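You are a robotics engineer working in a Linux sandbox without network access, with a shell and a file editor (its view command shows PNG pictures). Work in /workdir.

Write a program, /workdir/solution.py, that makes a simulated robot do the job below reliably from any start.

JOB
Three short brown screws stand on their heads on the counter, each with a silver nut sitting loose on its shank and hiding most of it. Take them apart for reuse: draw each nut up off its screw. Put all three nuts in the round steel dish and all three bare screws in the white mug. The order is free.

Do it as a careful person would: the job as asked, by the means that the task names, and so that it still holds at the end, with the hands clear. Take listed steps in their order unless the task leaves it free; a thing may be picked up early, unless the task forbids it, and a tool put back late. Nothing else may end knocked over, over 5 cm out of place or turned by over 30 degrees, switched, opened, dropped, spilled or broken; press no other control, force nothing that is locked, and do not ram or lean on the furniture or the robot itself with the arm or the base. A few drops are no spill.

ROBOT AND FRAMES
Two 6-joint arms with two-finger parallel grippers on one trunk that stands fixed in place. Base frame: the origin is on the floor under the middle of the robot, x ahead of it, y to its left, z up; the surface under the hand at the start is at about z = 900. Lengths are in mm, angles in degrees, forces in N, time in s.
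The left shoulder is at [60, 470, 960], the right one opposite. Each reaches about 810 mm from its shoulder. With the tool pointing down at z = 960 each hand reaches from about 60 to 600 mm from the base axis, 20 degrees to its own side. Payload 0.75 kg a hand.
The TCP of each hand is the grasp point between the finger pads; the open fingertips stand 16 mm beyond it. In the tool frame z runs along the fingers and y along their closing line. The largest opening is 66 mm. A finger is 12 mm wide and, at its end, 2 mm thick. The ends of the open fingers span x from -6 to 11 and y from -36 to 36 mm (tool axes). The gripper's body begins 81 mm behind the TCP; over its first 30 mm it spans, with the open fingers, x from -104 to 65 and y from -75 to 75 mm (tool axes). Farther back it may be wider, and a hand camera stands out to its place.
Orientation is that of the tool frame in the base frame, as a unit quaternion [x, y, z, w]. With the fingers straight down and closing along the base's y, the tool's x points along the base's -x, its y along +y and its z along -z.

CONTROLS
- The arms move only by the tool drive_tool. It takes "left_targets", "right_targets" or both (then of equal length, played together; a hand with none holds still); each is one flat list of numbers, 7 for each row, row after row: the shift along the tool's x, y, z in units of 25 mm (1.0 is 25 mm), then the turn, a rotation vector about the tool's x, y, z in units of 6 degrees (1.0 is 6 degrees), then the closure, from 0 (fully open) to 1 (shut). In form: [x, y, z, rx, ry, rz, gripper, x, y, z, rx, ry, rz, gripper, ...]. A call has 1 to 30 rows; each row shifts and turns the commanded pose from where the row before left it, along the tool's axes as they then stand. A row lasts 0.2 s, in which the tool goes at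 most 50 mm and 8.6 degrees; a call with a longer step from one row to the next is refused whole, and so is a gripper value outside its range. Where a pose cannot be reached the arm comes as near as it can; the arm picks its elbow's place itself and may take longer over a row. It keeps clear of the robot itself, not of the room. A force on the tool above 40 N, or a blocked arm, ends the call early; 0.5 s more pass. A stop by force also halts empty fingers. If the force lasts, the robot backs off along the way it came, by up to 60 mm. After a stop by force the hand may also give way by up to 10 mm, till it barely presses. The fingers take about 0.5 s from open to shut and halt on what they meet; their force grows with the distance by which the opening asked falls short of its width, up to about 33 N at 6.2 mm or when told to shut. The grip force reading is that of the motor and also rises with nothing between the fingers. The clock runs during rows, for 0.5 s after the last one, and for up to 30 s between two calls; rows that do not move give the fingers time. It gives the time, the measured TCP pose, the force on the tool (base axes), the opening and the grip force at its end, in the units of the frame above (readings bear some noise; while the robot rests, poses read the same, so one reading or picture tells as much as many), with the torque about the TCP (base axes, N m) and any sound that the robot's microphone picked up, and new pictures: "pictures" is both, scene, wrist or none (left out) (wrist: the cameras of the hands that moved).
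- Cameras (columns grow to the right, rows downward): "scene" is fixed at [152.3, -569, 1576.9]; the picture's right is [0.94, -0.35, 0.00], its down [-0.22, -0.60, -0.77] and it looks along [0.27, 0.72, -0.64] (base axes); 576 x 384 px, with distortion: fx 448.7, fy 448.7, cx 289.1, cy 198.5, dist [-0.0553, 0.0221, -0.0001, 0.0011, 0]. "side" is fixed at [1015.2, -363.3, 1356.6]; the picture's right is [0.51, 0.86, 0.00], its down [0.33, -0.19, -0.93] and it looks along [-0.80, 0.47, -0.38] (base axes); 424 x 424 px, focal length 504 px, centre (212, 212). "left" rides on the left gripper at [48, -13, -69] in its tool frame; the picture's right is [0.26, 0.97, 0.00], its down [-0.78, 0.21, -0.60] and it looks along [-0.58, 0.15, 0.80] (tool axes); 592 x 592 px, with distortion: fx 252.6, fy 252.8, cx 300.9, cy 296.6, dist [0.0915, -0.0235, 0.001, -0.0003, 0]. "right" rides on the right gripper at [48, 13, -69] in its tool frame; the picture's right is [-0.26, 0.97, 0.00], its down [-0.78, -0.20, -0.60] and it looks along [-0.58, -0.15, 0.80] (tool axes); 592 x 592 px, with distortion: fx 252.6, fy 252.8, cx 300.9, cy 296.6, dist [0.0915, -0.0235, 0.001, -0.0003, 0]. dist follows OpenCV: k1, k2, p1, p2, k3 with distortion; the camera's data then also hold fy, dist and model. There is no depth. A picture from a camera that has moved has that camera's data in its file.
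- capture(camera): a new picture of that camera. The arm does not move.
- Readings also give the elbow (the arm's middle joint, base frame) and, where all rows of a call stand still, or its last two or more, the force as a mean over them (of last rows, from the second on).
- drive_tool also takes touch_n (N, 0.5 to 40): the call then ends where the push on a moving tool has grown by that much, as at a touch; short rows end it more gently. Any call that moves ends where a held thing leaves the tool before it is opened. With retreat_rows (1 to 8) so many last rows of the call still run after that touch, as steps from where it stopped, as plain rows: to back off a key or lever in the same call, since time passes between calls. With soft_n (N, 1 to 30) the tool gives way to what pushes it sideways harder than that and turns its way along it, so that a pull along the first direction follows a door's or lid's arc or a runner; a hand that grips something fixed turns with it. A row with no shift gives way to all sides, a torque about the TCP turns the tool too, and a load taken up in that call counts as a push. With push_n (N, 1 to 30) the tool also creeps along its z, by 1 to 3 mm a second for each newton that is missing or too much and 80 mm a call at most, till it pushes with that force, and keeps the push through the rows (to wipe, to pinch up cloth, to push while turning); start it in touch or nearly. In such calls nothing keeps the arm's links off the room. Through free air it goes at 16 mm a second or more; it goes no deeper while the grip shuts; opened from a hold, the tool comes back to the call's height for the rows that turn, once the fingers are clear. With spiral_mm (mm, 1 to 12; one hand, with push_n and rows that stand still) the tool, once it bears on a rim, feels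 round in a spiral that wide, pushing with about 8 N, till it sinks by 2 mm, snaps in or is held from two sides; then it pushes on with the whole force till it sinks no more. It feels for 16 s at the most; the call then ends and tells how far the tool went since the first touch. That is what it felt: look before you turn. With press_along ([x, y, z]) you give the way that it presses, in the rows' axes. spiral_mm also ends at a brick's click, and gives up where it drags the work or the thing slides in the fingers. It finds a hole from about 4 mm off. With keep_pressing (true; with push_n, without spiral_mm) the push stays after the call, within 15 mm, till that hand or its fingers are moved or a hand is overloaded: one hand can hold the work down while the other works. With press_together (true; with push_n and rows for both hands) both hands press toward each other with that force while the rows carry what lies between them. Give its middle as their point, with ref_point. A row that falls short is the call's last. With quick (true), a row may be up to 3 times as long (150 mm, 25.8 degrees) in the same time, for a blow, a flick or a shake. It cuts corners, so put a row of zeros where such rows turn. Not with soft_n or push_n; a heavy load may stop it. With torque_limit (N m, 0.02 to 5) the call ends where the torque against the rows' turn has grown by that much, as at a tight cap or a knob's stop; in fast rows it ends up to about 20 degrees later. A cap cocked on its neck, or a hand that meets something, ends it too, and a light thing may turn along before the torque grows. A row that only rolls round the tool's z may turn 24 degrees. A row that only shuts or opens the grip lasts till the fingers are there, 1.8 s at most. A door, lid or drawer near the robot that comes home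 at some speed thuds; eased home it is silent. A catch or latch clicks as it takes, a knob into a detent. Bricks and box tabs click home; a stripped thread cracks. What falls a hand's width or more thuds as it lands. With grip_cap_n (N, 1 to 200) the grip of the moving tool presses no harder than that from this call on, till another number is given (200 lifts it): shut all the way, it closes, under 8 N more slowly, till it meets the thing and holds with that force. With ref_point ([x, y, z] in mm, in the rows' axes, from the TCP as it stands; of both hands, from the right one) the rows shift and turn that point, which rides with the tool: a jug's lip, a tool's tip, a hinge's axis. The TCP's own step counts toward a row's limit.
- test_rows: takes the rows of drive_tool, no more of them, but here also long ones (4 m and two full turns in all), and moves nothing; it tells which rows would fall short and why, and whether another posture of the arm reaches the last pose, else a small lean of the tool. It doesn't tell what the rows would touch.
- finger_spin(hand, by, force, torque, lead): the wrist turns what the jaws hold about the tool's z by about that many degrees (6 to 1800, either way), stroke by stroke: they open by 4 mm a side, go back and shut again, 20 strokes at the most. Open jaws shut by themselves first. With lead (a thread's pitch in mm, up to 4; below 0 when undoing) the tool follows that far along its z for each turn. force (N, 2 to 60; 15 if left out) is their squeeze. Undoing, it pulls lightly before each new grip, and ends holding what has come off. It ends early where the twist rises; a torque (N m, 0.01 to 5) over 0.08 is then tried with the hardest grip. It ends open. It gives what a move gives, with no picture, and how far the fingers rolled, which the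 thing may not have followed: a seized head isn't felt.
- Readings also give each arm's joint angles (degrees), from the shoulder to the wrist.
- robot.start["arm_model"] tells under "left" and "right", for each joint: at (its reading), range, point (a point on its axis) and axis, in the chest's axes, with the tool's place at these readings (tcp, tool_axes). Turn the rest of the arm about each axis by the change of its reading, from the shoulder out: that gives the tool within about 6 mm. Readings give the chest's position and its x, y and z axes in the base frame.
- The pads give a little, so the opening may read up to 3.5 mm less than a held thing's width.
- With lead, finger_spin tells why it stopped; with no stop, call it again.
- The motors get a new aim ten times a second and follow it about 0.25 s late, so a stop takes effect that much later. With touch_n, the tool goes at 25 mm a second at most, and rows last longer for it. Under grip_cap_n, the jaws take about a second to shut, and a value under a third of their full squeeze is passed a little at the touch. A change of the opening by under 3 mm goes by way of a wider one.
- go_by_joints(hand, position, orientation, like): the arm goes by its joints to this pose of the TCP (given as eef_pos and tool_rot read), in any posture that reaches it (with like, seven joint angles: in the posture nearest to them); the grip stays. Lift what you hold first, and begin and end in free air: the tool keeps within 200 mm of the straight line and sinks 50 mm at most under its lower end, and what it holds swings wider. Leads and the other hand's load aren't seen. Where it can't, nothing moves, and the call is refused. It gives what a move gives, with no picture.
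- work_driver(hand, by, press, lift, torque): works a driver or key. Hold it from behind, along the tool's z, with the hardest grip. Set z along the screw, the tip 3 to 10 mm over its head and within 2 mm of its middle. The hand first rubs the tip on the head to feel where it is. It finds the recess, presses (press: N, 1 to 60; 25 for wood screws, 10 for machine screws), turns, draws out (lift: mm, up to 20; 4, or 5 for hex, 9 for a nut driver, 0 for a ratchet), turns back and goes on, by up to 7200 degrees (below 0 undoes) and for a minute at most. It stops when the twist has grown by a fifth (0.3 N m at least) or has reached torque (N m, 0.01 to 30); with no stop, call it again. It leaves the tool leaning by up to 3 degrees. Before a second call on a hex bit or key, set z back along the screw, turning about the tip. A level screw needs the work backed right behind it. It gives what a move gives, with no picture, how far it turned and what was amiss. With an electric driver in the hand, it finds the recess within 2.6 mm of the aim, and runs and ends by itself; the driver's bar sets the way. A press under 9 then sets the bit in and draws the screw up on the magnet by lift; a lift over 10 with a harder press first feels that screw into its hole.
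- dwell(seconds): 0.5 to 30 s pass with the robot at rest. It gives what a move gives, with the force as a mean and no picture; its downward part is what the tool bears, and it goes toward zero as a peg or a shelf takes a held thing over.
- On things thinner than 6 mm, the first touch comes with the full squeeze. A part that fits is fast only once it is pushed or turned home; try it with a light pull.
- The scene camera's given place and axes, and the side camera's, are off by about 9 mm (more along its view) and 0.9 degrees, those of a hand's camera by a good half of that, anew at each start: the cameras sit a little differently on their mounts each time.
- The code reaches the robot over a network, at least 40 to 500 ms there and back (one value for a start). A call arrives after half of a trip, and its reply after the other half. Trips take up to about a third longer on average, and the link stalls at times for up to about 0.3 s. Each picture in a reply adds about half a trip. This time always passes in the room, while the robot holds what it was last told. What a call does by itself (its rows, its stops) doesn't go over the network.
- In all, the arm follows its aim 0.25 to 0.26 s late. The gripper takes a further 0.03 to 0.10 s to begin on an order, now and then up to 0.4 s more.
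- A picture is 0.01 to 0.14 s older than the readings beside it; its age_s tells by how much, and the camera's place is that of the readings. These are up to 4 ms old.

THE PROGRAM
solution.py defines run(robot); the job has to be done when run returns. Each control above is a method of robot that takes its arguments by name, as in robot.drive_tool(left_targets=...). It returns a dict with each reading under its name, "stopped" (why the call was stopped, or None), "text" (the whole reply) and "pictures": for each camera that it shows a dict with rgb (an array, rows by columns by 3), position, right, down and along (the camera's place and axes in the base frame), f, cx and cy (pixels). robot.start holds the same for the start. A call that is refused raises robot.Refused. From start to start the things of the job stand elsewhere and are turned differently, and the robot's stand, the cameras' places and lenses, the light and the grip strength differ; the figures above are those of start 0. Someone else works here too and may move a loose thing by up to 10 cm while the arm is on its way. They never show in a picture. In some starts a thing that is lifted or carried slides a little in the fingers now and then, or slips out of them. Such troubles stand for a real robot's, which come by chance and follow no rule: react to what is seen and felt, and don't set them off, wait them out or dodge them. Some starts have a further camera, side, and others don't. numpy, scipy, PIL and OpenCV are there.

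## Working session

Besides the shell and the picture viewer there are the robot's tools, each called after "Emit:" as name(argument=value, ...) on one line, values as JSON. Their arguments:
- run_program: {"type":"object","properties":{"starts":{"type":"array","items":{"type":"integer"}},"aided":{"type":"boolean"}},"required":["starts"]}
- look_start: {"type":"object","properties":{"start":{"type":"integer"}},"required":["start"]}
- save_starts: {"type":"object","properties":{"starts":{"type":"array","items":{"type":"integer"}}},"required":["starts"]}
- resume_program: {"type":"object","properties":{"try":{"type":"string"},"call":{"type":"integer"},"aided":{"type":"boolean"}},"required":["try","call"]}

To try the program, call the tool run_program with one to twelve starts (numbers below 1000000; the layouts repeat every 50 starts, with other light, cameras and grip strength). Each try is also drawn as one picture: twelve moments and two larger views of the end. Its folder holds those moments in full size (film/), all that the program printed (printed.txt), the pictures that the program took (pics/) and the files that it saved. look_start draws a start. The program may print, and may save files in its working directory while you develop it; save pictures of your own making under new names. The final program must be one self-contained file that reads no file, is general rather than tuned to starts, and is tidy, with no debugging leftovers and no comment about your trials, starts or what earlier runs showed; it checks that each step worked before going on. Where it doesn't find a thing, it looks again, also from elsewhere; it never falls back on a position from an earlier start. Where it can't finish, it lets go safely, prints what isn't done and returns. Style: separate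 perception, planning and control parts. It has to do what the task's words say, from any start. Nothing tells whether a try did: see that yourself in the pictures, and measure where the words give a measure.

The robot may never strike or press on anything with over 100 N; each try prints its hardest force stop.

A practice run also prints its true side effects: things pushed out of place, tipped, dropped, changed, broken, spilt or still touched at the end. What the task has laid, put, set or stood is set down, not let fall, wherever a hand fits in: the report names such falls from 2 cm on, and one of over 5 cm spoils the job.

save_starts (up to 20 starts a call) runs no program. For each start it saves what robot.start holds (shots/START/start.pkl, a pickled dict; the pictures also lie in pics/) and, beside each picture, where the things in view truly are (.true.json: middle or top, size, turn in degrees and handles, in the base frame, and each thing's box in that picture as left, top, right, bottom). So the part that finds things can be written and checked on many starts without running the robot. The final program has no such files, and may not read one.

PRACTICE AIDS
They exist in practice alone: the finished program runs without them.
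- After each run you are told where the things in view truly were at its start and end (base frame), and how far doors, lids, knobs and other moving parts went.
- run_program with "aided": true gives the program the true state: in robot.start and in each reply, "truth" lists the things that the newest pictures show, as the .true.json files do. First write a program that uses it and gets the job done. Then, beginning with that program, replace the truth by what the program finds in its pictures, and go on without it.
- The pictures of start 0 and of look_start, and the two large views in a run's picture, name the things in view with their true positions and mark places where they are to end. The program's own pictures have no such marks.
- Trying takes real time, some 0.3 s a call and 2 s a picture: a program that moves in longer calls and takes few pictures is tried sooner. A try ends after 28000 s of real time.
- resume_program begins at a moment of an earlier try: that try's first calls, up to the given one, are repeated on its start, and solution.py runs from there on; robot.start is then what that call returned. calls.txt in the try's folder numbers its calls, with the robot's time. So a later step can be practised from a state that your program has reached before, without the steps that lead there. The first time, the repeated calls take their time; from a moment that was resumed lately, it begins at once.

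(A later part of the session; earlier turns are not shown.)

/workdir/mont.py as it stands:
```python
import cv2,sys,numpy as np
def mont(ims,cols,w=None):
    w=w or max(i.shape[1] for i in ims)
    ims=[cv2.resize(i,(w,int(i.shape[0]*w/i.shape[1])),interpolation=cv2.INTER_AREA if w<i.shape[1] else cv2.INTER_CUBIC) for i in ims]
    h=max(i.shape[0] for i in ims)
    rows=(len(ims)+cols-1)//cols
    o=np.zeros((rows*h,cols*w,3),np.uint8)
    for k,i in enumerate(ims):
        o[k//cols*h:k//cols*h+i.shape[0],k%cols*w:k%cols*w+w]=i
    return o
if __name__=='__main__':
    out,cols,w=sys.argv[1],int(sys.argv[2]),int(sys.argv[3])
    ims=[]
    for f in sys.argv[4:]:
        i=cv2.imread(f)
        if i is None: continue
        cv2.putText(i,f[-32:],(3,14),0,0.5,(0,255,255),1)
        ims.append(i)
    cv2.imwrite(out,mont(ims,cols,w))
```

View /workdir/v/a.png

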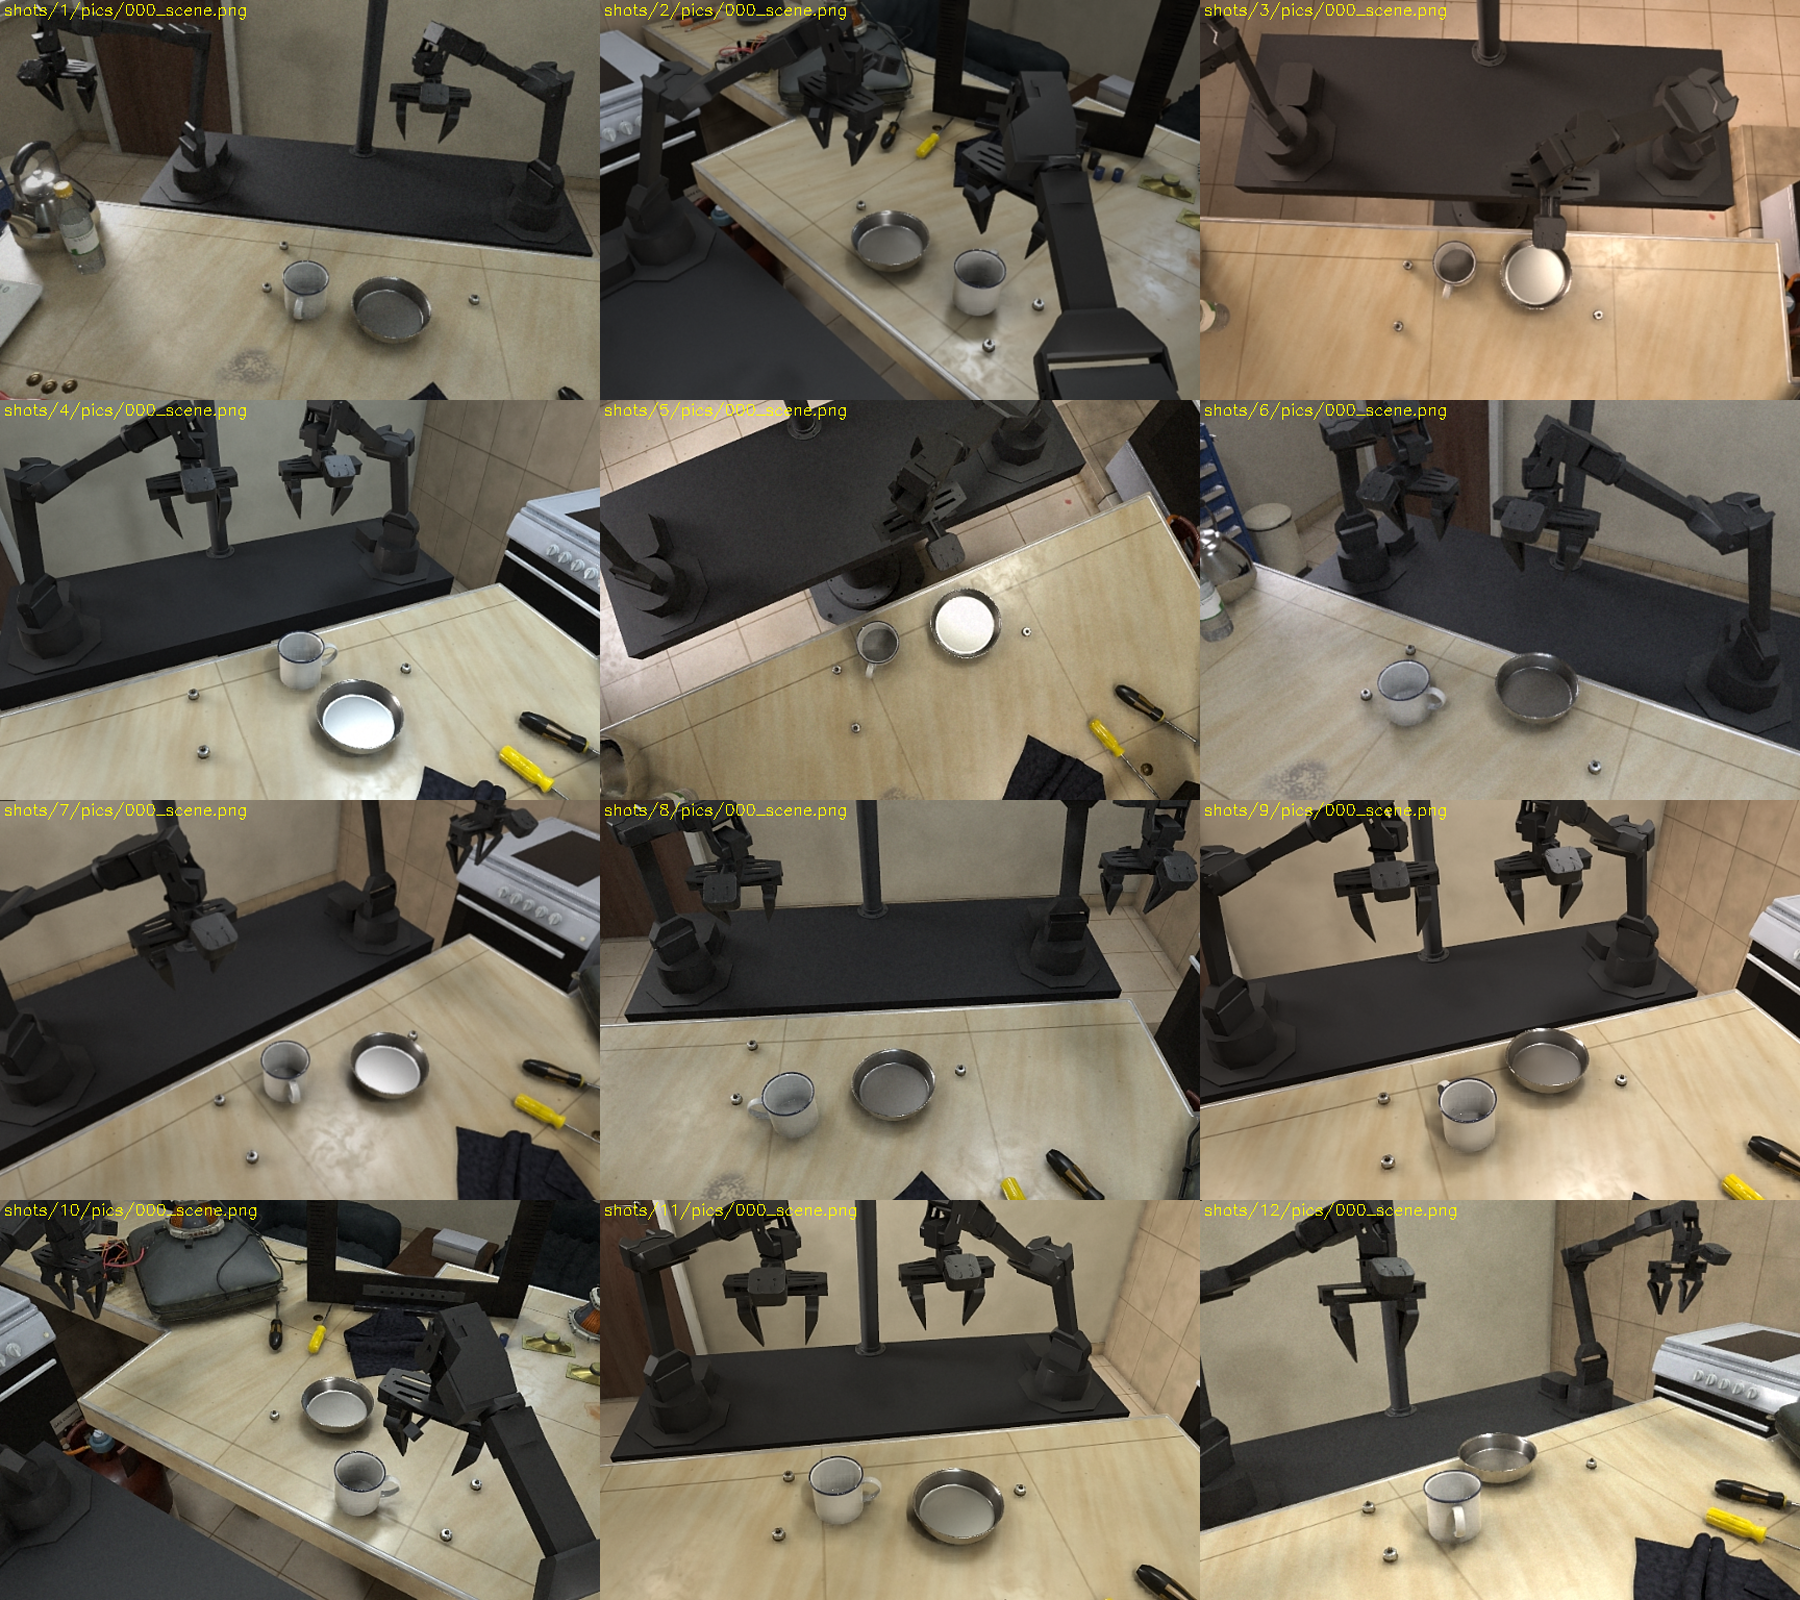

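View /workdir/v/b.png

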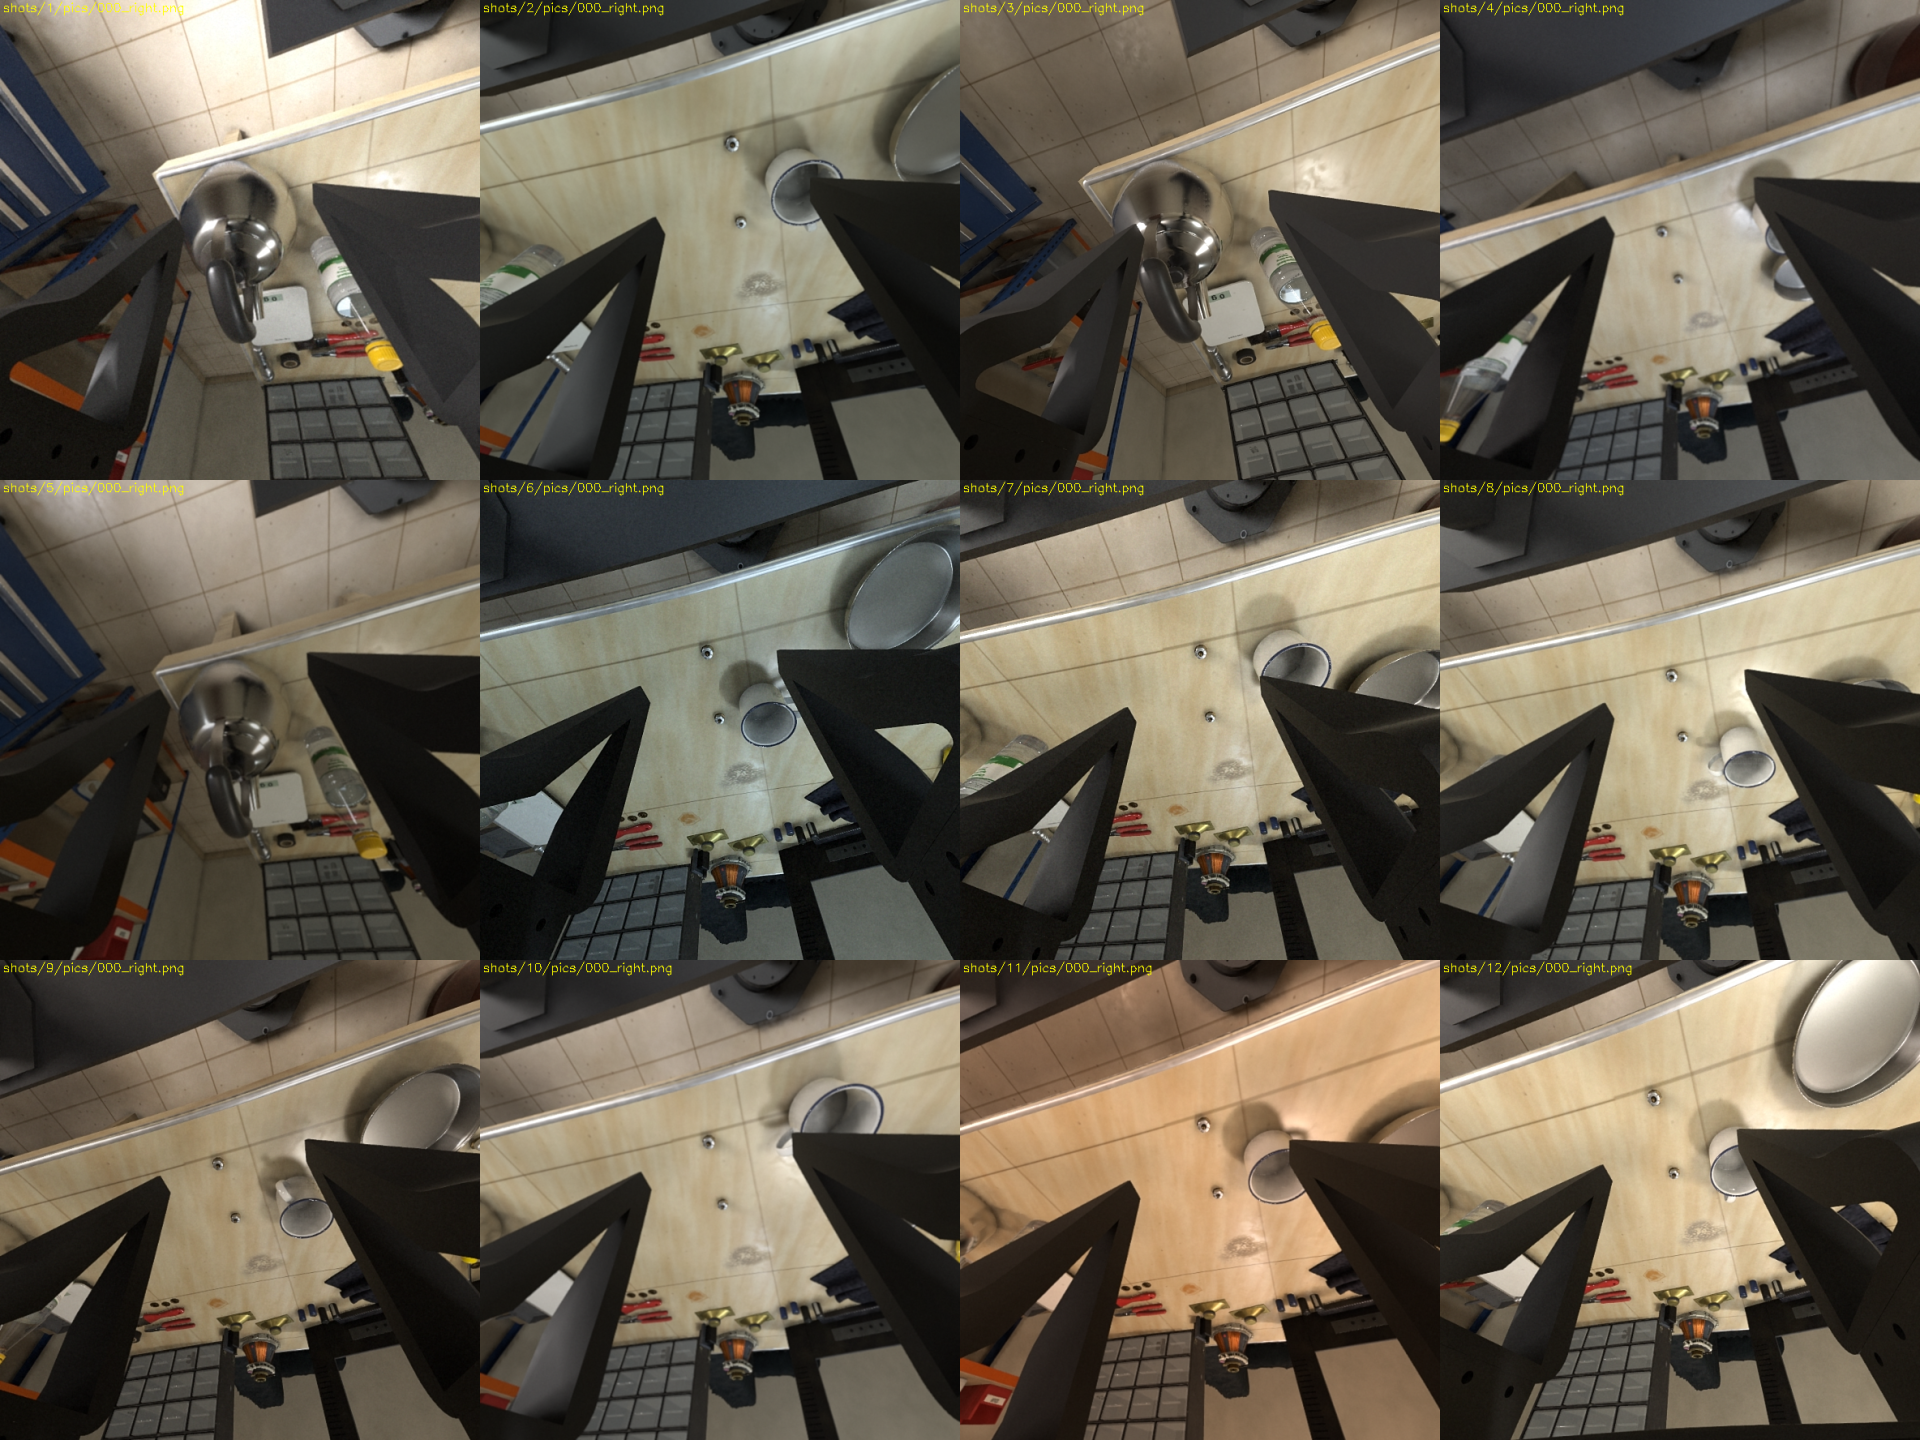

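```bash
cd /workdir; cat > solution.py <<'E'
import numpy as np, pickle, time
from scipy.spatial.transform import Rotation as Rot
LOG=[]
def run(robot):
    st={'r':robot.start}
    h='right'
    def pose():
        r=st['r']; return np.array(r[h+'_eef_pos']),Rot.from_quat(r[h+'_tool_rot']).as_matrix()
    cmd=list(pose())
    def go(p,R,g,pics=None,step=25,tag='',extra=1):
        p=np.array(p,float)
        p0,R0=cmd
        rv=Rot.from_matrix(R0.T@R).as_rotvec()
        n=int(max(1,np.ceil(np.linalg.norm(p-p0)/step),np.ceil(np.degrees(np.linalg.norm(rv))/6)))
        rows=[];Rc=R0
        for i in range(n):
            rows+=list(Rc.T@(p-p0)/n/25)+list(np.degrees(rv)/n/6)+[g]
            Rc=Rc@Rot.from_rotvec(rv/n).as_matrix()
        rows+=[0,0,0,0,0,0,g]*extra
        kw={h+'_targets':[float(x) for x in rows]}
        if pics: kw['pictures']=pics
        t=time.time()
        r=robot.drive_tool(**kw); st['r']=r
        cmd[:]=[p,R]
        pm,Rm=pose()
        print(tag,'t',r['t'],'cmd',p,'err',(pm-p).round(1),'rot',np.degrees(Rot.from_matrix(Rm@R.T).as_rotvec()).round(2),'F',r[h+'_contact_force'],'open',r[h+'_opening'],r[h+'_grasp_force'],r['stopped'],'real %.1f'%(time.time()-t))
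        LOG.append((tag,p,R,g,r))
        return r
    D=np.diag([-1.,1,-1])
    p0,R0=pose()
    r=go(p0,R0,0,tag='still'); print(r['text'])
    go(p0,R0,0,tag='still')
    go(p0,R0,0,tag='still')
    go([330,-230,1050],D,0,'both',tag='a')
    for g in (0.25,0.5,0.75,1.0):
        go([330,-230,1050],D,g,'wrist',tag='g')
    go([360,-200,1000],D,0.4,'wrist',tag='b')
    go([360,-200,970],D,0.4,'wrist',tag='b')
    go([360,-200,955],D,0.4,'both',tag='b')
    for i in range(1,6): go([360+i,-200,955],D,0.4,tag='x')
    for i in range(4,-6,-1): go([360+i,-200,955],D,0.4,tag='x')
    for i in range(1,6): go([355,-200+i,955],D,0.4,tag='y')
    for i in range(4,-6,-1): go([355,-200+i,955],D,0.4,tag='y')
    for i in range(1,11): go([355,-205,955+i],D,0.4,tag='z')
    for i in range(9,-1,-1): go([355,-205,955+i],D,0.4,tag='z')
    r=go([355,-205,955],D,0.4,'wrist',tag='z')
    print(r['text']); print(r.keys())
    r=robot.capture(camera='side'); LOG.append(('side',None,None,None,r)); print(r['text'],r.keys())
    pickle.dump(LOG,open('log.pkl','wb'))
E
```

```text
(no output)
```

Emit:
run_program(starts=[0], aided=true)

```text
start 0: the program ran to its end; ended at 69 s after 63 calls; force stops 0; side effects: none; picture: runs/002_start0/film.png
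truly, at the start (base frame, mm): nut middle [490.0, -210.0, 910.0], turned -90.0 degrees; steel parts dish middle [504.0, 87.0, 921.0], turned -76.0 degrees; tube screw middle [490.0, -210.0, 911.0], turned -90.0 degrees; enamel mug middle [424.0, -82.0, 940.0], turned -25.0 degrees; nut middle [360.0, -200.0, 910.0], turned -90.0 degrees; tube screw middle [360.0, -200.0, 911.0], turned -90.0 degrees; nut middle [450.0, 210.0, 910.0], turned -90.0 degrees; tube screw middle [450.0, 210.0, 911.0], turned -90.0 degrees
truly, at the end (base frame, mm): nut middle [490.0, -210.0, 910.0], turned -90.0 degrees; steel parts dish middle [504.0, 87.0, 921.0], turned -76.0 degrees; tube screw middle [490.0, -210.0, 911.0], turned -90.0 degrees; enamel mug middle [424.0, -82.0, 940.0], turned -25.0 degrees; nut middle [360.0, -200.0, 910.0], turned -90.0 degrees; tube screw middle [360.0, -200.0, 911.0], turned -90.0 degrees; nut middle [450.0, 210.0, 910.0], turned -90.0 degrees; tube screw middle [450.0, 210.0, 911.0], turned -90.0 degrees
 1.1
z t 60.4 cmd [ 355. -205.  962.] err [-0.3 -0.6 -6.2] rot [-0.46  1.03 -0.23] F [6.5, 5.0, -1.4] open 40.0 0.0 None real 1.1
z t 61.4 cmd [ 355. -205.  961.] err [-0.3 -0.5 -5.1] rot [-0.46  0.92 -0.23] F [6.5, 3.9, -0.9] open 40.0 0.0 None real 1.0
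z t 62.5 cmd [ 355. -205.  960.] err [ 0.  -0.3 -4.1] rot [-0.34  0.8  -0.23] F [8.0, 6.7, 2.3] open 40.0 0.0 None real 1.1
z t 63.5 cmd [ 355. -205.  959.] err [ 0.4  0.  -3.2] rot [-0.34  0.69 -0.23] F [6.5, 6.3, 0.8] open 40.0 0.1 None real 1.7
z t 64.6 cmd [ 355. -205.  958.] err [ 0.7  0.2 -2.2] rot [-0.23  0.57 -0.23] F [6.1, 5.5, 0.8] open 40.0 0.1 None real 1.1
z t 65.7 cmd [ 355. -205.  957.] err [ 1.2  0.5 -1.3] rot [ 0.    0.46 -0.23] F [8.3, 8.4, 3.3] open 40.0 0.0 None real 1.1
z t 66.7 cmd [ 355. -205.  956.] err [ 1.2  0.4 -0.9] rot [ 0.    0.34 -0.23] F [8.9, 8.0, 3.8] open 40.0 0.0 None real 1.0
z t 67.8 cmd [ 355. -205.  955.] err [ 1.2  0.5 -0.2] rot [ 0.11  0.34 -0.23] F [8.2, 6.3, 2.1] open 40.0 0.0 None real 1.1
z t 68.8 cmd [ 355. -205.  955.] err [ 1.1  0.4 -0.3] rot [ 0.11  0.34 -0.23] F [7.6, 5.8, 2.5] open 40.0 0.2 None real 2.5
t: 68.8
left_eef_pos: [300.2, 470.7, 1164.3]
left_tool_rot: [-0.001, 1.0, -0.002, -0.005]
left_contact_force: [-0.2, -0.4, -0.2]
left_mean force: [-0.32, 0.01, 0.0]
left_ft_torque: [0.02, 0.02, 0.03]
left_opening: 66.0
left_grasp_force: 0.1
left_joint angles: [-0.3, -18.8, 0.0, 89.2, 0.2, 110.3, -0.2]
left_elbow: [19.9, 470.0, 1263.1]
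right_eef_pos: [356.1, -204.6, 954.7]
right_tool_rot: [0.002, 1.0, 0.001, -0.003]
right_contact_force: [7.6, 5.8, 2.5]
right_mean force: [7.78, 6.48, 3.21]
right_ft_torque: [-0.23, 0.21, 0.01]
right_opening: 40.0
right_grasp_force: 0.2
right_joint angles: [41.7, 10.3, 0.0, 97.1, 0.3, 72.8, 41.8]
right_elbow: [144.1, -395.1, 1244.2]
right joints allow a turn about the tool's z of: [130.0, -210.0]
chest position: [-0.0, 0.0, 960.0]
chest axes: [[1.0, 0.0, 0.0], [0.0, 1.0, 0.0], [0.0, 0.0, 1.0]]
dict_keys(['stopped', 'text', 't', 'left_eef_pos', 'left_tool_rot', 'left_contact_force', 'left_mean force', 'left_ft_torque', 'left_opening', 'left_grasp_force', 'left_joint angles', 'left_elbow', 'right_eef_pos', 'right_tool_rot', 'right_contact_force', 'right_mean force', 'right_ft_torque', 'right_opening', 'right_grasp_force', 'right_joint angles', 'right_elbow', "right joints allow a turn about the tool's z of", 'chest position', 'chest axes', 'truth', 'pictures'])
taken dict_keys(['stopped', 'text', 'taken', 'truth', 'pictures'])
```

```bash
cd /workdir; ls -R runs/002_start0; cat runs/002_start0/printed.txt | cut -c1-170 | grep cmd; head -5 runs/002_start0/calls.txt
```

```text
runs/002_start0:
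calls.txt
film
film.png
log.pkl
pics
printed.txt
solution.py

runs/002_start0/film:
00_0s.png
01_5s.png
02_15s.png
03_20s.png
04_25s.png
05_31s.png
06_41s.png
07_47s.png
08_52s.png
09_57s.png
10_68s.png
11_69s.png

runs/002_start0/pics:
000_left.json
000_left.png
000_right.json
000_right.png
000_scene.json
000_scene.png
000_side.json
000_side.png
004_right.json
004_right.png
004_scene.json
004_scene.png
005_right.json
005_right.png
006_right.json
006_right.png
007_right.json
007_right.png
008_right.json
008_right.png
010_right.json
010_right.png
011_right.json
011_right.png
012_right.json
012_right.png
012_scene.json
012_scene.png
073_right.json
073_right.png
074_side.json
074_side.png
still t 1.0 cmd [ 265.7 -117.5 1166. ] err [-0.1 -0.5  0.1] rot [-0.11 -0.    0.  ] F [-0.9, -1.8, -1.6] open 66.0 0.1 None real 1.0
still t 2.1 cmd [ 265.7 -117.5 1166. ] err [-0.1 -0.5  0.1] rot [-0.11 -0.    0.  ] F [-0.1, -1.4, -0.5] open 66.0 0.0 None real 0.8
still t 3.1 cmd [ 265.7 -117.5 1166. ] err [-0.1 -0.4  0.1] rot [-0.11 -0.    0.  ] F [-1.2, -1.3, -0.5] open 66.0 0.1 None real 0.8
a t 5.4 cmd [ 330. -230. 1050.] err [ 0.6  1.4 -3. ] rot [-0.46  0.46 -0.11] F [11.5, 10.8, 6.2] open 66.0 0.1 None real 3.4
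g t 6.8 cmd [ 330. -230. 1050.] err [ 1.   0.6 -3. ] rot [-0.34  0.69 -0.23] F [4.1, 4.4, -1.3] open 50.1 0.0 None real 2.1
g t 8.1 cmd [ 330. -230. 1050.] err [ 1.1  0.2 -3. ] rot [-0.46  0.57 -0.23] F [9.8, 7.8, 3.3] open 33.0 0.2 None real 1.9
g t 9.5 cmd [ 330. -230. 1050.] err [ 0.6  0.4 -2.9] rot [-0.34  0.69 -0.23] F [2.5, 2.9, -2.7] open 17.0 0.0 None real 2.0
g t 10.8 cmd [ 330. -230. 1050.] err [ 0.6  0.3 -2.8] rot [-0.46  0.57 -0.11] F [7.8, 5.4, 1.2] open 0.0 25.6 None real 1.9
b t 12.4 cmd [ 360. -200. 1000.] err [-2.5 -3.   2.9] rot [ 0.11  0.23 -0.11] F [-10.6, -10.4, -3.9] open 40.0 0.0 None real 2.6
b t 13.7 cmd [ 360. -200.  970.] err [ 1.2 -0.3  6.9] rot [ 0.69 -0.46 -0.11] F [2.0, 1.8, 6.9] open 40.0 0.0 None real 2.0
b t 14.8 cmd [ 360. -200.  955.] err [1.3 0.  7.1] rot [ 0.69 -0.46 -0.11] F [2.5, 2.2, 6.4] open 40.0 0.1 None real 2.6
x t 16.0 cmd [ 361. -200.  955.] err [ 0.1 -0.1  6.6] rot [ 0.57 -0.46 -0.11] F [0.6, 0.6, 4.7] open 40.0 0.0 None real 1.2
x t 17.1 cmd [ 362. -200.  955.] err [-0.7 -0.1  5.7] rot [ 0.57 -0.34 -0.11] F [-2.0, -1.4, 3.8] open 40.0 0.1 None real 1.1
x t 18.1 cmd [ 363. -200.  955.] err [-1.2 -0.7  4. ] rot [ 0.46 -0.23 -0.23] F [-6.5, -4.9, -0.2] open 40.0 0.1 None real 0.9
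x t 19.2 cmd [ 364. -200.  955.] err [-1.7 -0.9  2.9] rot [ 0.34  0.   -0.23] F [-8.2, -6.3, -0.5] open 40.0 0.0 None real 1.0
x t 20.2 cmd [ 365. -200.  955.] err [-2.1 -1.3  2.5] rot [ 0.34  0.   -0.23] F [-9.8, -6.8, -1.8] open 40.0 0.1 None real 0.9
x t 21.3 cmd [ 364. -200.  955.] err [-1.  -1.2  2.6] rot [ 0.34  0.   -0.23] F [-6.5, -5.3, -0.1] open 40.0 0.0 None real 1.6
x t 22.3 cmd [ 363. -200.  955.] err [ 0.  -1.2  2.6] rot [ 0.34  0.   -0.23] F [-0.5, -0.2, 1.2] open 40.0 0.1 None real 1.1
x t 23.4 cmd [ 362. -200.  955.] err [ 0.7 -0.9  2.5] rot [ 0.34  0.   -0.11] F [1.8, 0.1, 2.6] open 40.0 0.0 None real 1.0
x t 24.4 cmd [ 361. -200.  955.] err [ 1.5 -0.7  2.2] rot [ 0.34  0.   -0.11] F [3.1, 1.6, 3.5] open 40.0 0.0 None real 1.1
x t 25.5 cmd [ 360. -200.  955.] err [1.5 0.  2. ] rot [ 0.34  0.   -0.11] F [6.9, 5.3, 4.8] open 40.0 0.2 None real 1.1
x t 26.5 cmd [ 359. -200.  955.] err [1.6 0.3 1.5] rot [ 0.23  0.11 -0.11] F [6.7, 5.7, 3.4] open 40.0 0.0 None real 1.6
x t 27.6 cmd [ 358. -200.  955.] err [1.6 0.6 0.7] rot [ 0.23  0.23 -0.11] F [6.2, 6.2, 3.4] open 40.0 0.0 None real 1.1
x t 28.7 cmd [ 357. -200.  955.] err [ 1.6  0.  -0.2] rot [0.11 0.34 0.  ] F [8.4, 6.0, 3.9] open 40.0 0.0 None real 1.1
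x t 29.8 cmd [ 356. -200.  955.] err [ 1.4  0.4 -1.3] rot [0.   0.34 0.  ] F [8.3, 7.4, 3.0] open 40.0 0.2 None real 1.2
x t 30.8 cmd [ 355. -200.  955.] err [ 2.2  0.4 -1.5] rot [0.   0.34 0.  ] F [8.4, 8.2, 3.4] open 40.0 0.0 None real 1.1
y t 31.8 cmd [ 355. -199.  955.] err [ 2.  -0.7 -1.6] rot [0.   0.34 0.  ] F [8.7, 7.2, 3.1] open 40.0 0.1 None real 1.7
y t 32.9 cmd [ 355. -198.  955.] err [ 0.8 -0.7 -1.7] rot [ 0.    0.34 -0.11] F [4.4, 3.0, -0.1] open 40.0 0.0 None real 0.8
y t 33.9 cmd [ 355. -197.  955.] err [ 0.6 -1.5 -1.6] rot [ 0.    0.34 -0.11] F [-1.6, -1.8, -2.3] open 40.0 0.0 None real 1.0
y t 35.0 cmd [ 355. -196.  955.] err [-0.5 -1.3 -1.4] rot [ 0.    0.34 -0.11] F [-2.3, -2.6, -2.4] open 40.0 0.1 None real 1.0
y t 36.0 cmd [ 355. -195.  955.] err [-0.5 -1.5 -1.2] rot [ 0.    0.34 -0.11] F [-3.9, -5.4, -2.9] open 40.0 0.1 None real 1.0
y t 37.1 cmd [ 355. -196.  955.] err [-0.4 -0.3 -1. ] rot [ 0.    0.34 -0.11] F [-0.9, 0.3, -1.4] open 40.0 0.0 None real 1.6
y t 38.1 cmd [ 355. -197.  955.] err [ 0.   0.3 -1. ] rot [ 0.    0.34 -0.23] F [2.0, 1.6, -0.8] open 40.0 0.1 None real 0.9
y t 39.2 cmd [ 355. -198.  955.] err [ 0.   1.2 -1. ] rot [ 0.    0.34 -0.23] F [3.6, 2.9, 0.7] open 40.0 0.0 None real 0.9
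y t 40.2 cmd [ 355. -199.  955.] err [ 0.4  1.6 -1.1] rot [ 0.11  0.34 -0.23] F [6.2, 8.3, 2.7] open 40.0 0.1 None real 1.1
y t 41.3 cmd [ 355. -200.  955.] err [ 0.5  1.3 -2. ] rot [ 0.    0.34 -0.23] F [8.4, 7.2, 2.5] open 40.0 0.0 None real 1.0
y t 42.3 cmd [ 355. -201.  955.] err [ 0.4  2.  -2.3] rot [ 0.    0.34 -0.23] F [8.6, 8.3, 2.8] open 40.0 0.1 None real 1.6
y t 43.4 cmd [ 355. -202.  955.] err [ 1.1  1.5 -2.3] rot [-0.11  0.46 -0.23] F [8.6, 9.4, 2.4] open 40.0 0.1 None real 1.1
y t 44.4 cmd [ 355. -203.  955.] err [ 0.7  1.3 -3.6] rot [-0.23  0.69 -0.23] F [10.6, 10.0, 1.8] open 40.0 0.2 None real 1.1
y t 45.5 cmd [ 355. -204.  955.] err [ 0.6  1.8 -4.1] rot [-0.34  0.69 -0.23] F [9.7, 10.8, 1.6] open 40.0 0.1 None real 1.1
y t 46.6 cmd [ 355. -205.  955.] err [ 0.   1.3 -5.2] rot [-0.34  0.92 -0.23] F [11.4, 10.8, 0.7] open 40.0 0.1 None real 1.1
z t 47.6 cmd [ 355. -205.  956.] err [ 0.   1.2 -6.2] rot [-0.34  0.92 -0.23] F [8.7, 7.6, -1.7] open 40.0 0.1 None real 1.7
z t 48.7 cmd [ 355. -205.  957.] err [ 0.8  0.3 -7.1] rot [-0.34  0.92 -0.23] F [5.9, 5.4, -3.8] open 40.0 0.0 None real 1.1
z t 49.7 cmd [ 355. -205.  958.] err [ 0.7  0.2 -7.9] rot [-0.34  0.92 -0.23] F [8.0, 7.6, -2.5] open 40.0 0.1 None real 1.0
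z t 50.8 cmd [ 355. -205.  959.] err [ 0.3 -0.4 -8.3] rot [-0.46  1.03 -0.23] F [6.8, 6.2, -3.3] open 40.0 0.0 None real 0.9
z t 51.9 cmd [ 355. -205.  960.] err [-0.8 -1.1 -9.2] rot [-0.69  1.26 -0.23] F [3.0, 1.9, -7.3] open 40.0 0.1 None real 1.0
z t 52.9 cmd [ 355. -205.  961.] err [-1.2 -1.4 -9.7] rot [-0.8   1.26 -0.23] F [-0.9, -1.0, -8.7] open 40.0 0.1 None real 1.4
z t 54.0 cmd [ 355. -205.  962.] err [ -0.9  -1.3 -10.2] rot [-0.69  1.26 -0.23] F [-0.8, 0.0, -7.6] open 40.0 0.0 None real 0.9
z t 55.1 cmd [ 355. -205.  963.] err [ -1.2  -1.3 -10.3] rot [-0.69  1.15 -0.23] F [2.2, 2.7, -7.6] open 40.0 0.0 None real 0.9
z t 56.1 cmd [ 355. -205.  964.] err [ -1.4  -1.6 -10.4] rot [-0.69  1.26 -0.23] F [1.1, -0.2, -7.5] open 40.0 0.1 None real 1.0
z t 57.1 cmd [ 355. -205.  965.] err [ -0.9  -1.4 -10.2] rot [-0.69  1.15 -0.23] F [-1.8, -0.5, -8.2] open 40.0 0.0 None real 0.9
z t 58.2 cmd [ 355. -205.  964.] err [-0.7 -1.3 -8.8] rot [-0.69  1.15 -0.23] F [4.4, 4.0, -4.7] open 40.0 0.1 None real 1.6
z t 59.3 cmd [ 355. -205.  963.] err [-0.6 -1.1 -7.4] rot [-0.57  1.15 -0.23] F [4.2, 4.5, -3.3] open 40.0 0.1 None real 1.1
z t 60.4 cmd [ 355. -205.  962.] err [-0.3 -0.6 -6.2] rot [-0.46  1.03 -0.23] F [6.5, 5.0, -1.4] open 40.0 0.0 None real 1.1
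z t 61.4 cmd [ 355. -205.  961.] err [-0.3 -0.5 -5.1] rot [-0.46  0.92 -0.23] F [6.5, 3.9, -0.9] open 40.0 0.0 None real 1.0
z t 62.5 cmd [ 355. -205.  960.] err [ 0.  -0.3 -4.1] rot [-0.34  0.8  -0.23] F [8.0, 6.7, 2.3] open 40.0 0.0 None real 1.1
z t 63.5 cmd [ 355. -205.  959.] err [ 0.4  0.  -3.2] rot [-0.34  0.69 -0.23] F [6.5, 6.3, 0.8] open 40.0 0.1 None real 1.7
z t 64.6 cmd [ 355. -205.  958.] err [ 0.7  0.2 -2.2] rot [-0.23  0.57 -0.23] F [6.1, 5.5, 0.8] open 40.0 0.1 None real 1.1
z t 65.7 cmd [ 355. -205.  957.] err [ 1.2  0.5 -1.3] rot [ 0.    0.46 -0.23] F [8.3, 8.4, 3.3] open 40.0 0.0 None real 1.1
z t 66.7 cmd [ 355. -205.  956.] err [ 1.2  0.4 -0.9] rot [ 0.    0.34 -0.23] F [8.9, 8.0, 3.8] open 40.0 0.0 None real 1.0
z t 67.8 cmd [ 355. -205.  955.] err [ 1.2  0.5 -0.2] rot [ 0.11  0.34 -0.23] F [8.2, 6.3, 2.1] open 40.0 0.0 None real 1.1
z t 68.8 cmd [ 355. -205.  955.] err [ 1.1  0.4 -0.3] rot [ 0.11  0.34 -0.23] F [7.6, 5.8, 2.5] open 40.0 0.2 None real 2.5
1 1.0 s drive_tool
2 2.1 s drive_tool
3 3.1 s drive_tool
4 5.4 s drive_tool
5 6.8 s drive_tool
```

View /workdir/runs/002_start0/film.png

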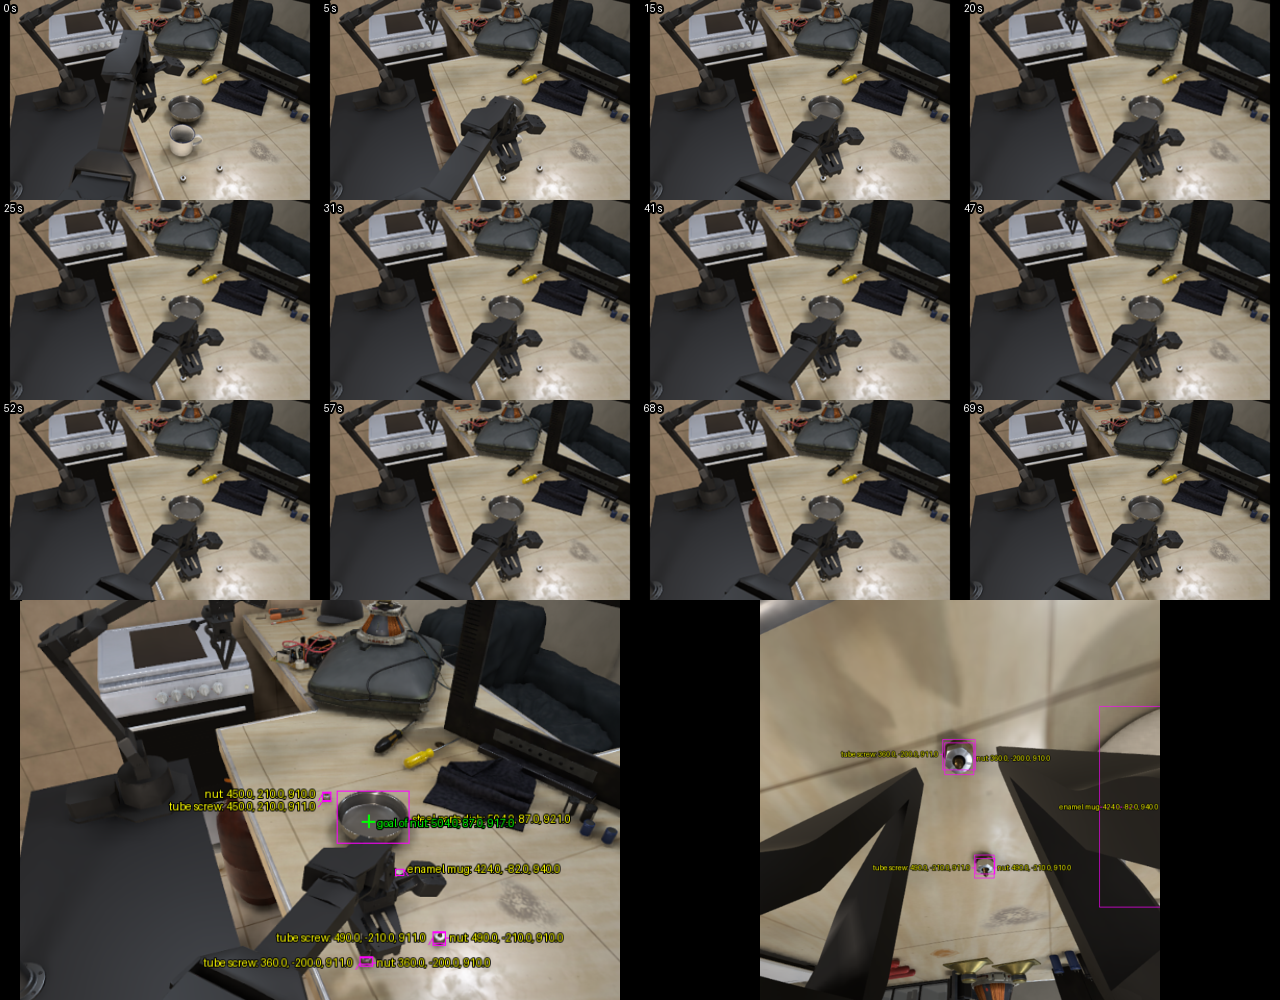

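```bash
cd /workdir; P=runs/002_start0/pics; python3 mont.py v/a.png 3 592 $P/004_right.png $P/006_right.png $P/007_right.png $P/008_right.png $P/012_right.png $P/074_side.png
python3 -c "
import cv2
from mont import mont
P='runs/002_start0/pics/'
a=cv2.imread(P+'073_right.png');b=cv2.imread(P+'074_side.png')
cv2.imwrite('v/b.png',mont([a[190:280,250:340],a[360:430,298:368],b[180:380,0:200]],3,600))
"
```

```text
(no output)
```

View /workdir/v/a.png

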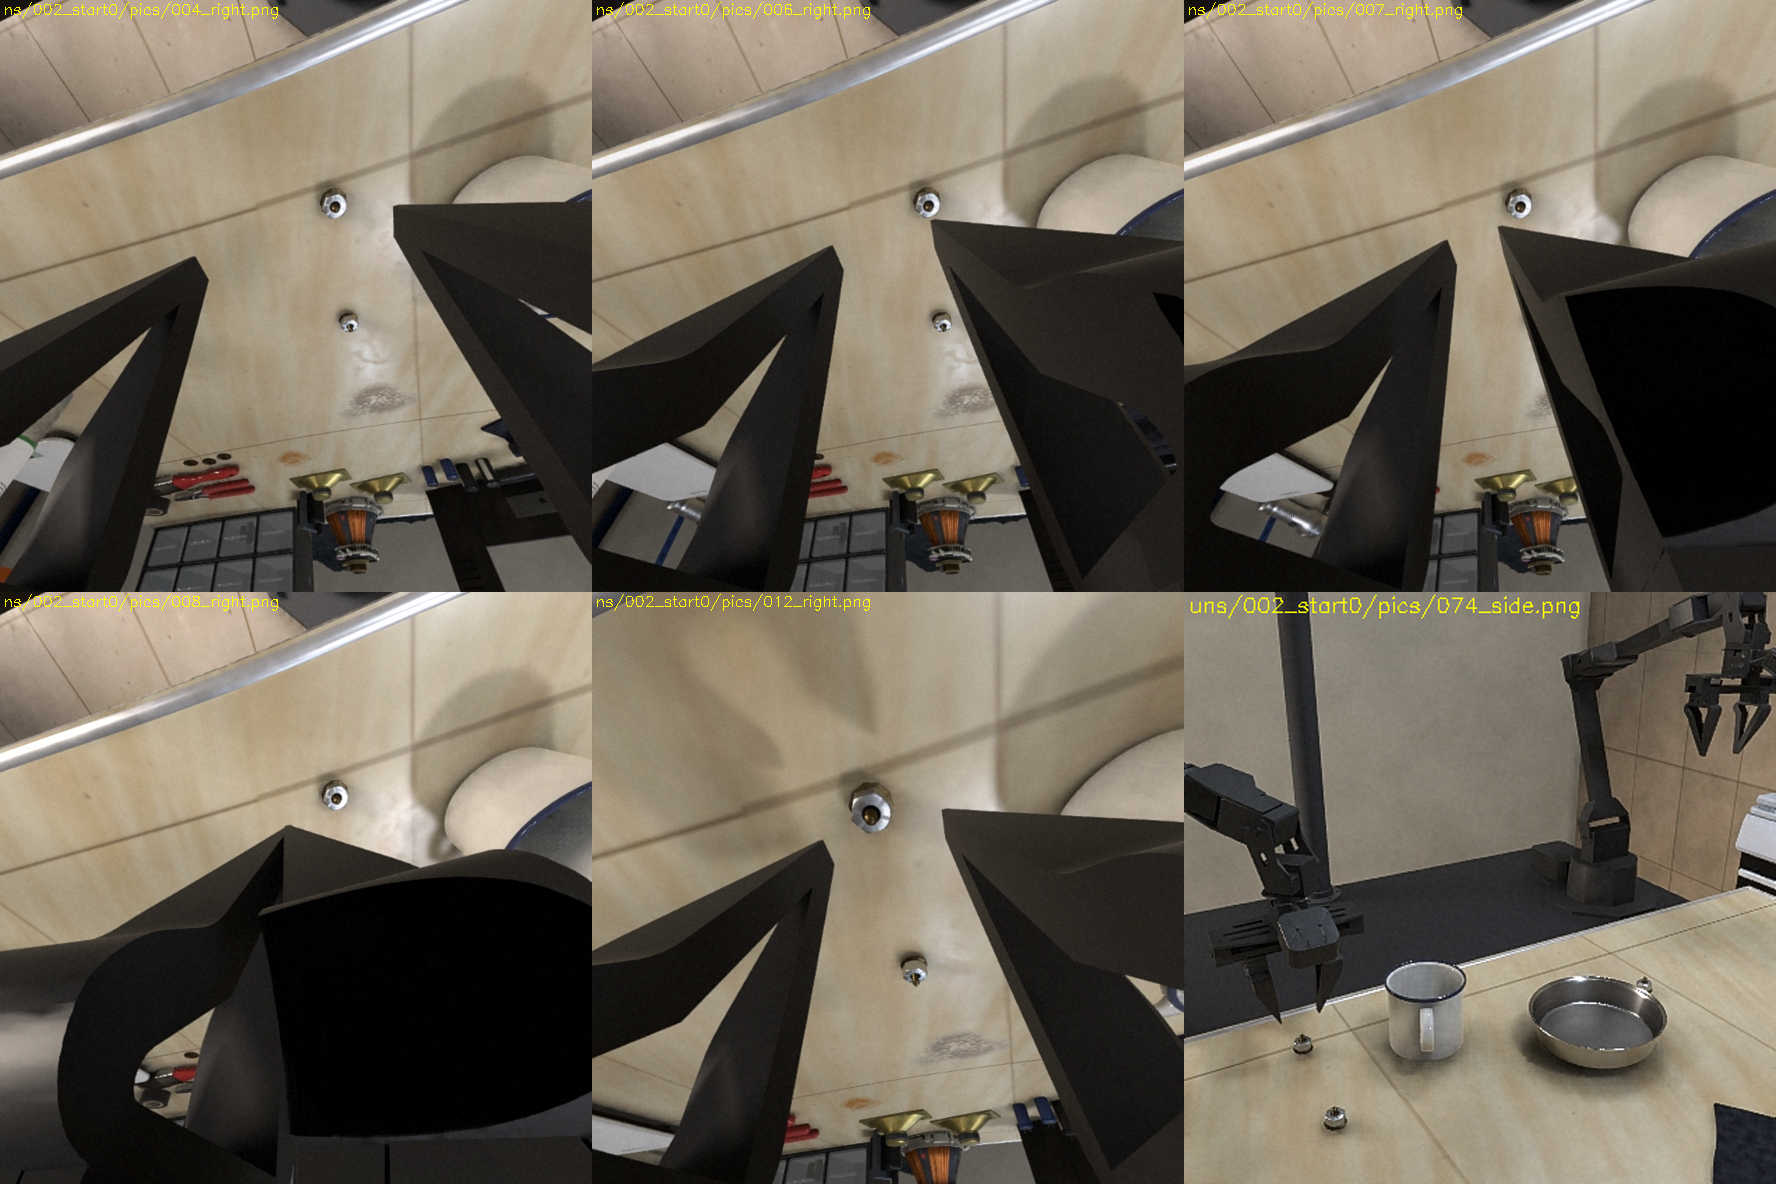

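View /workdir/v/b.png

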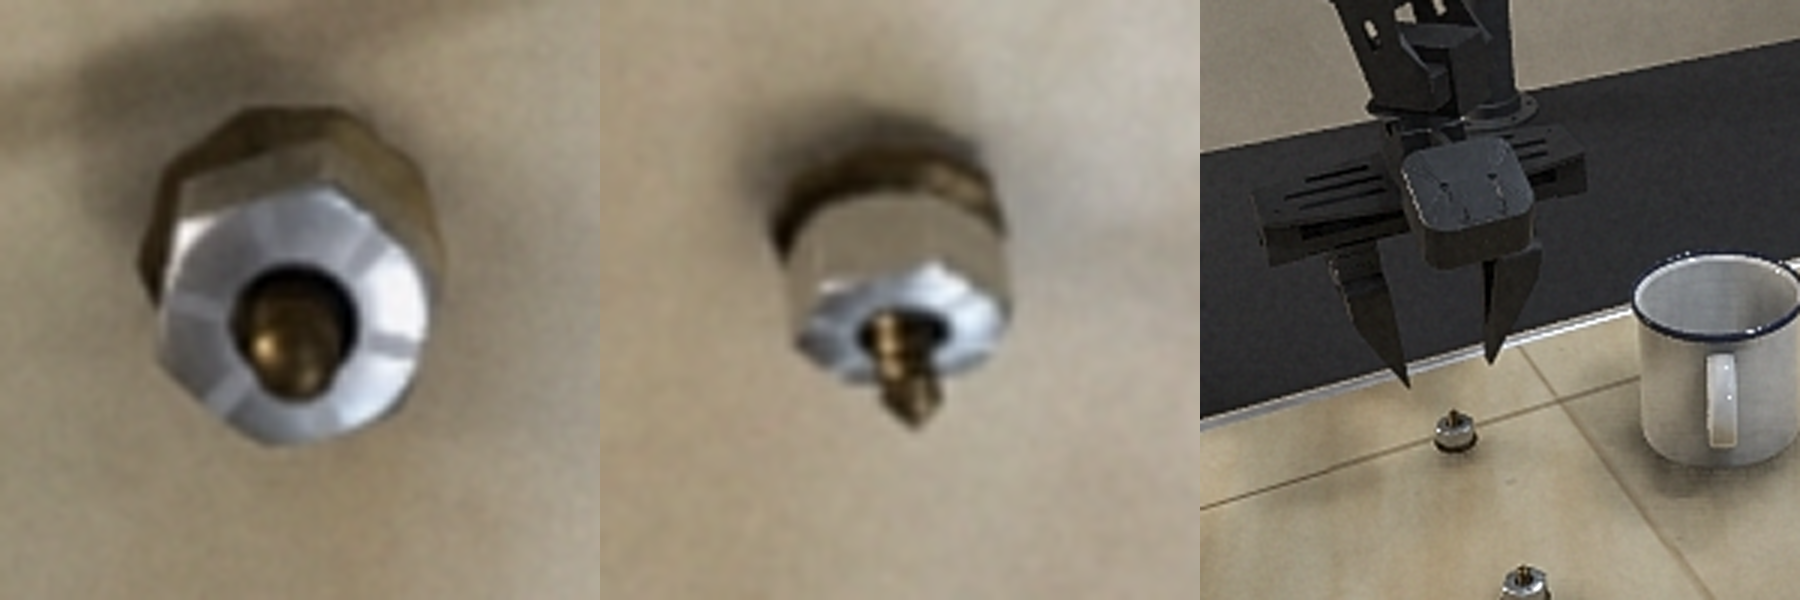

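```bash
cd /workdir; python3 -c "
import cv2,numpy as np
from mont import mont
P='runs/002_start0/pics/'
def g(a): return (255*(a/255.)**0.55).astype(np.uint8)
a=g(cv2.imread(P+'004_right.png'));b=g(cv2.imread(P+'006_right.png'));c=g(cv2.imread(P+'008_right.png'))
cv2.imwrite('v/b.png',mont([a[240:340,130:230],a[190:290,380:480],b[200:340,220:360],c[220:340,230:350]],4,480))
"
```

```text
(no output)
```

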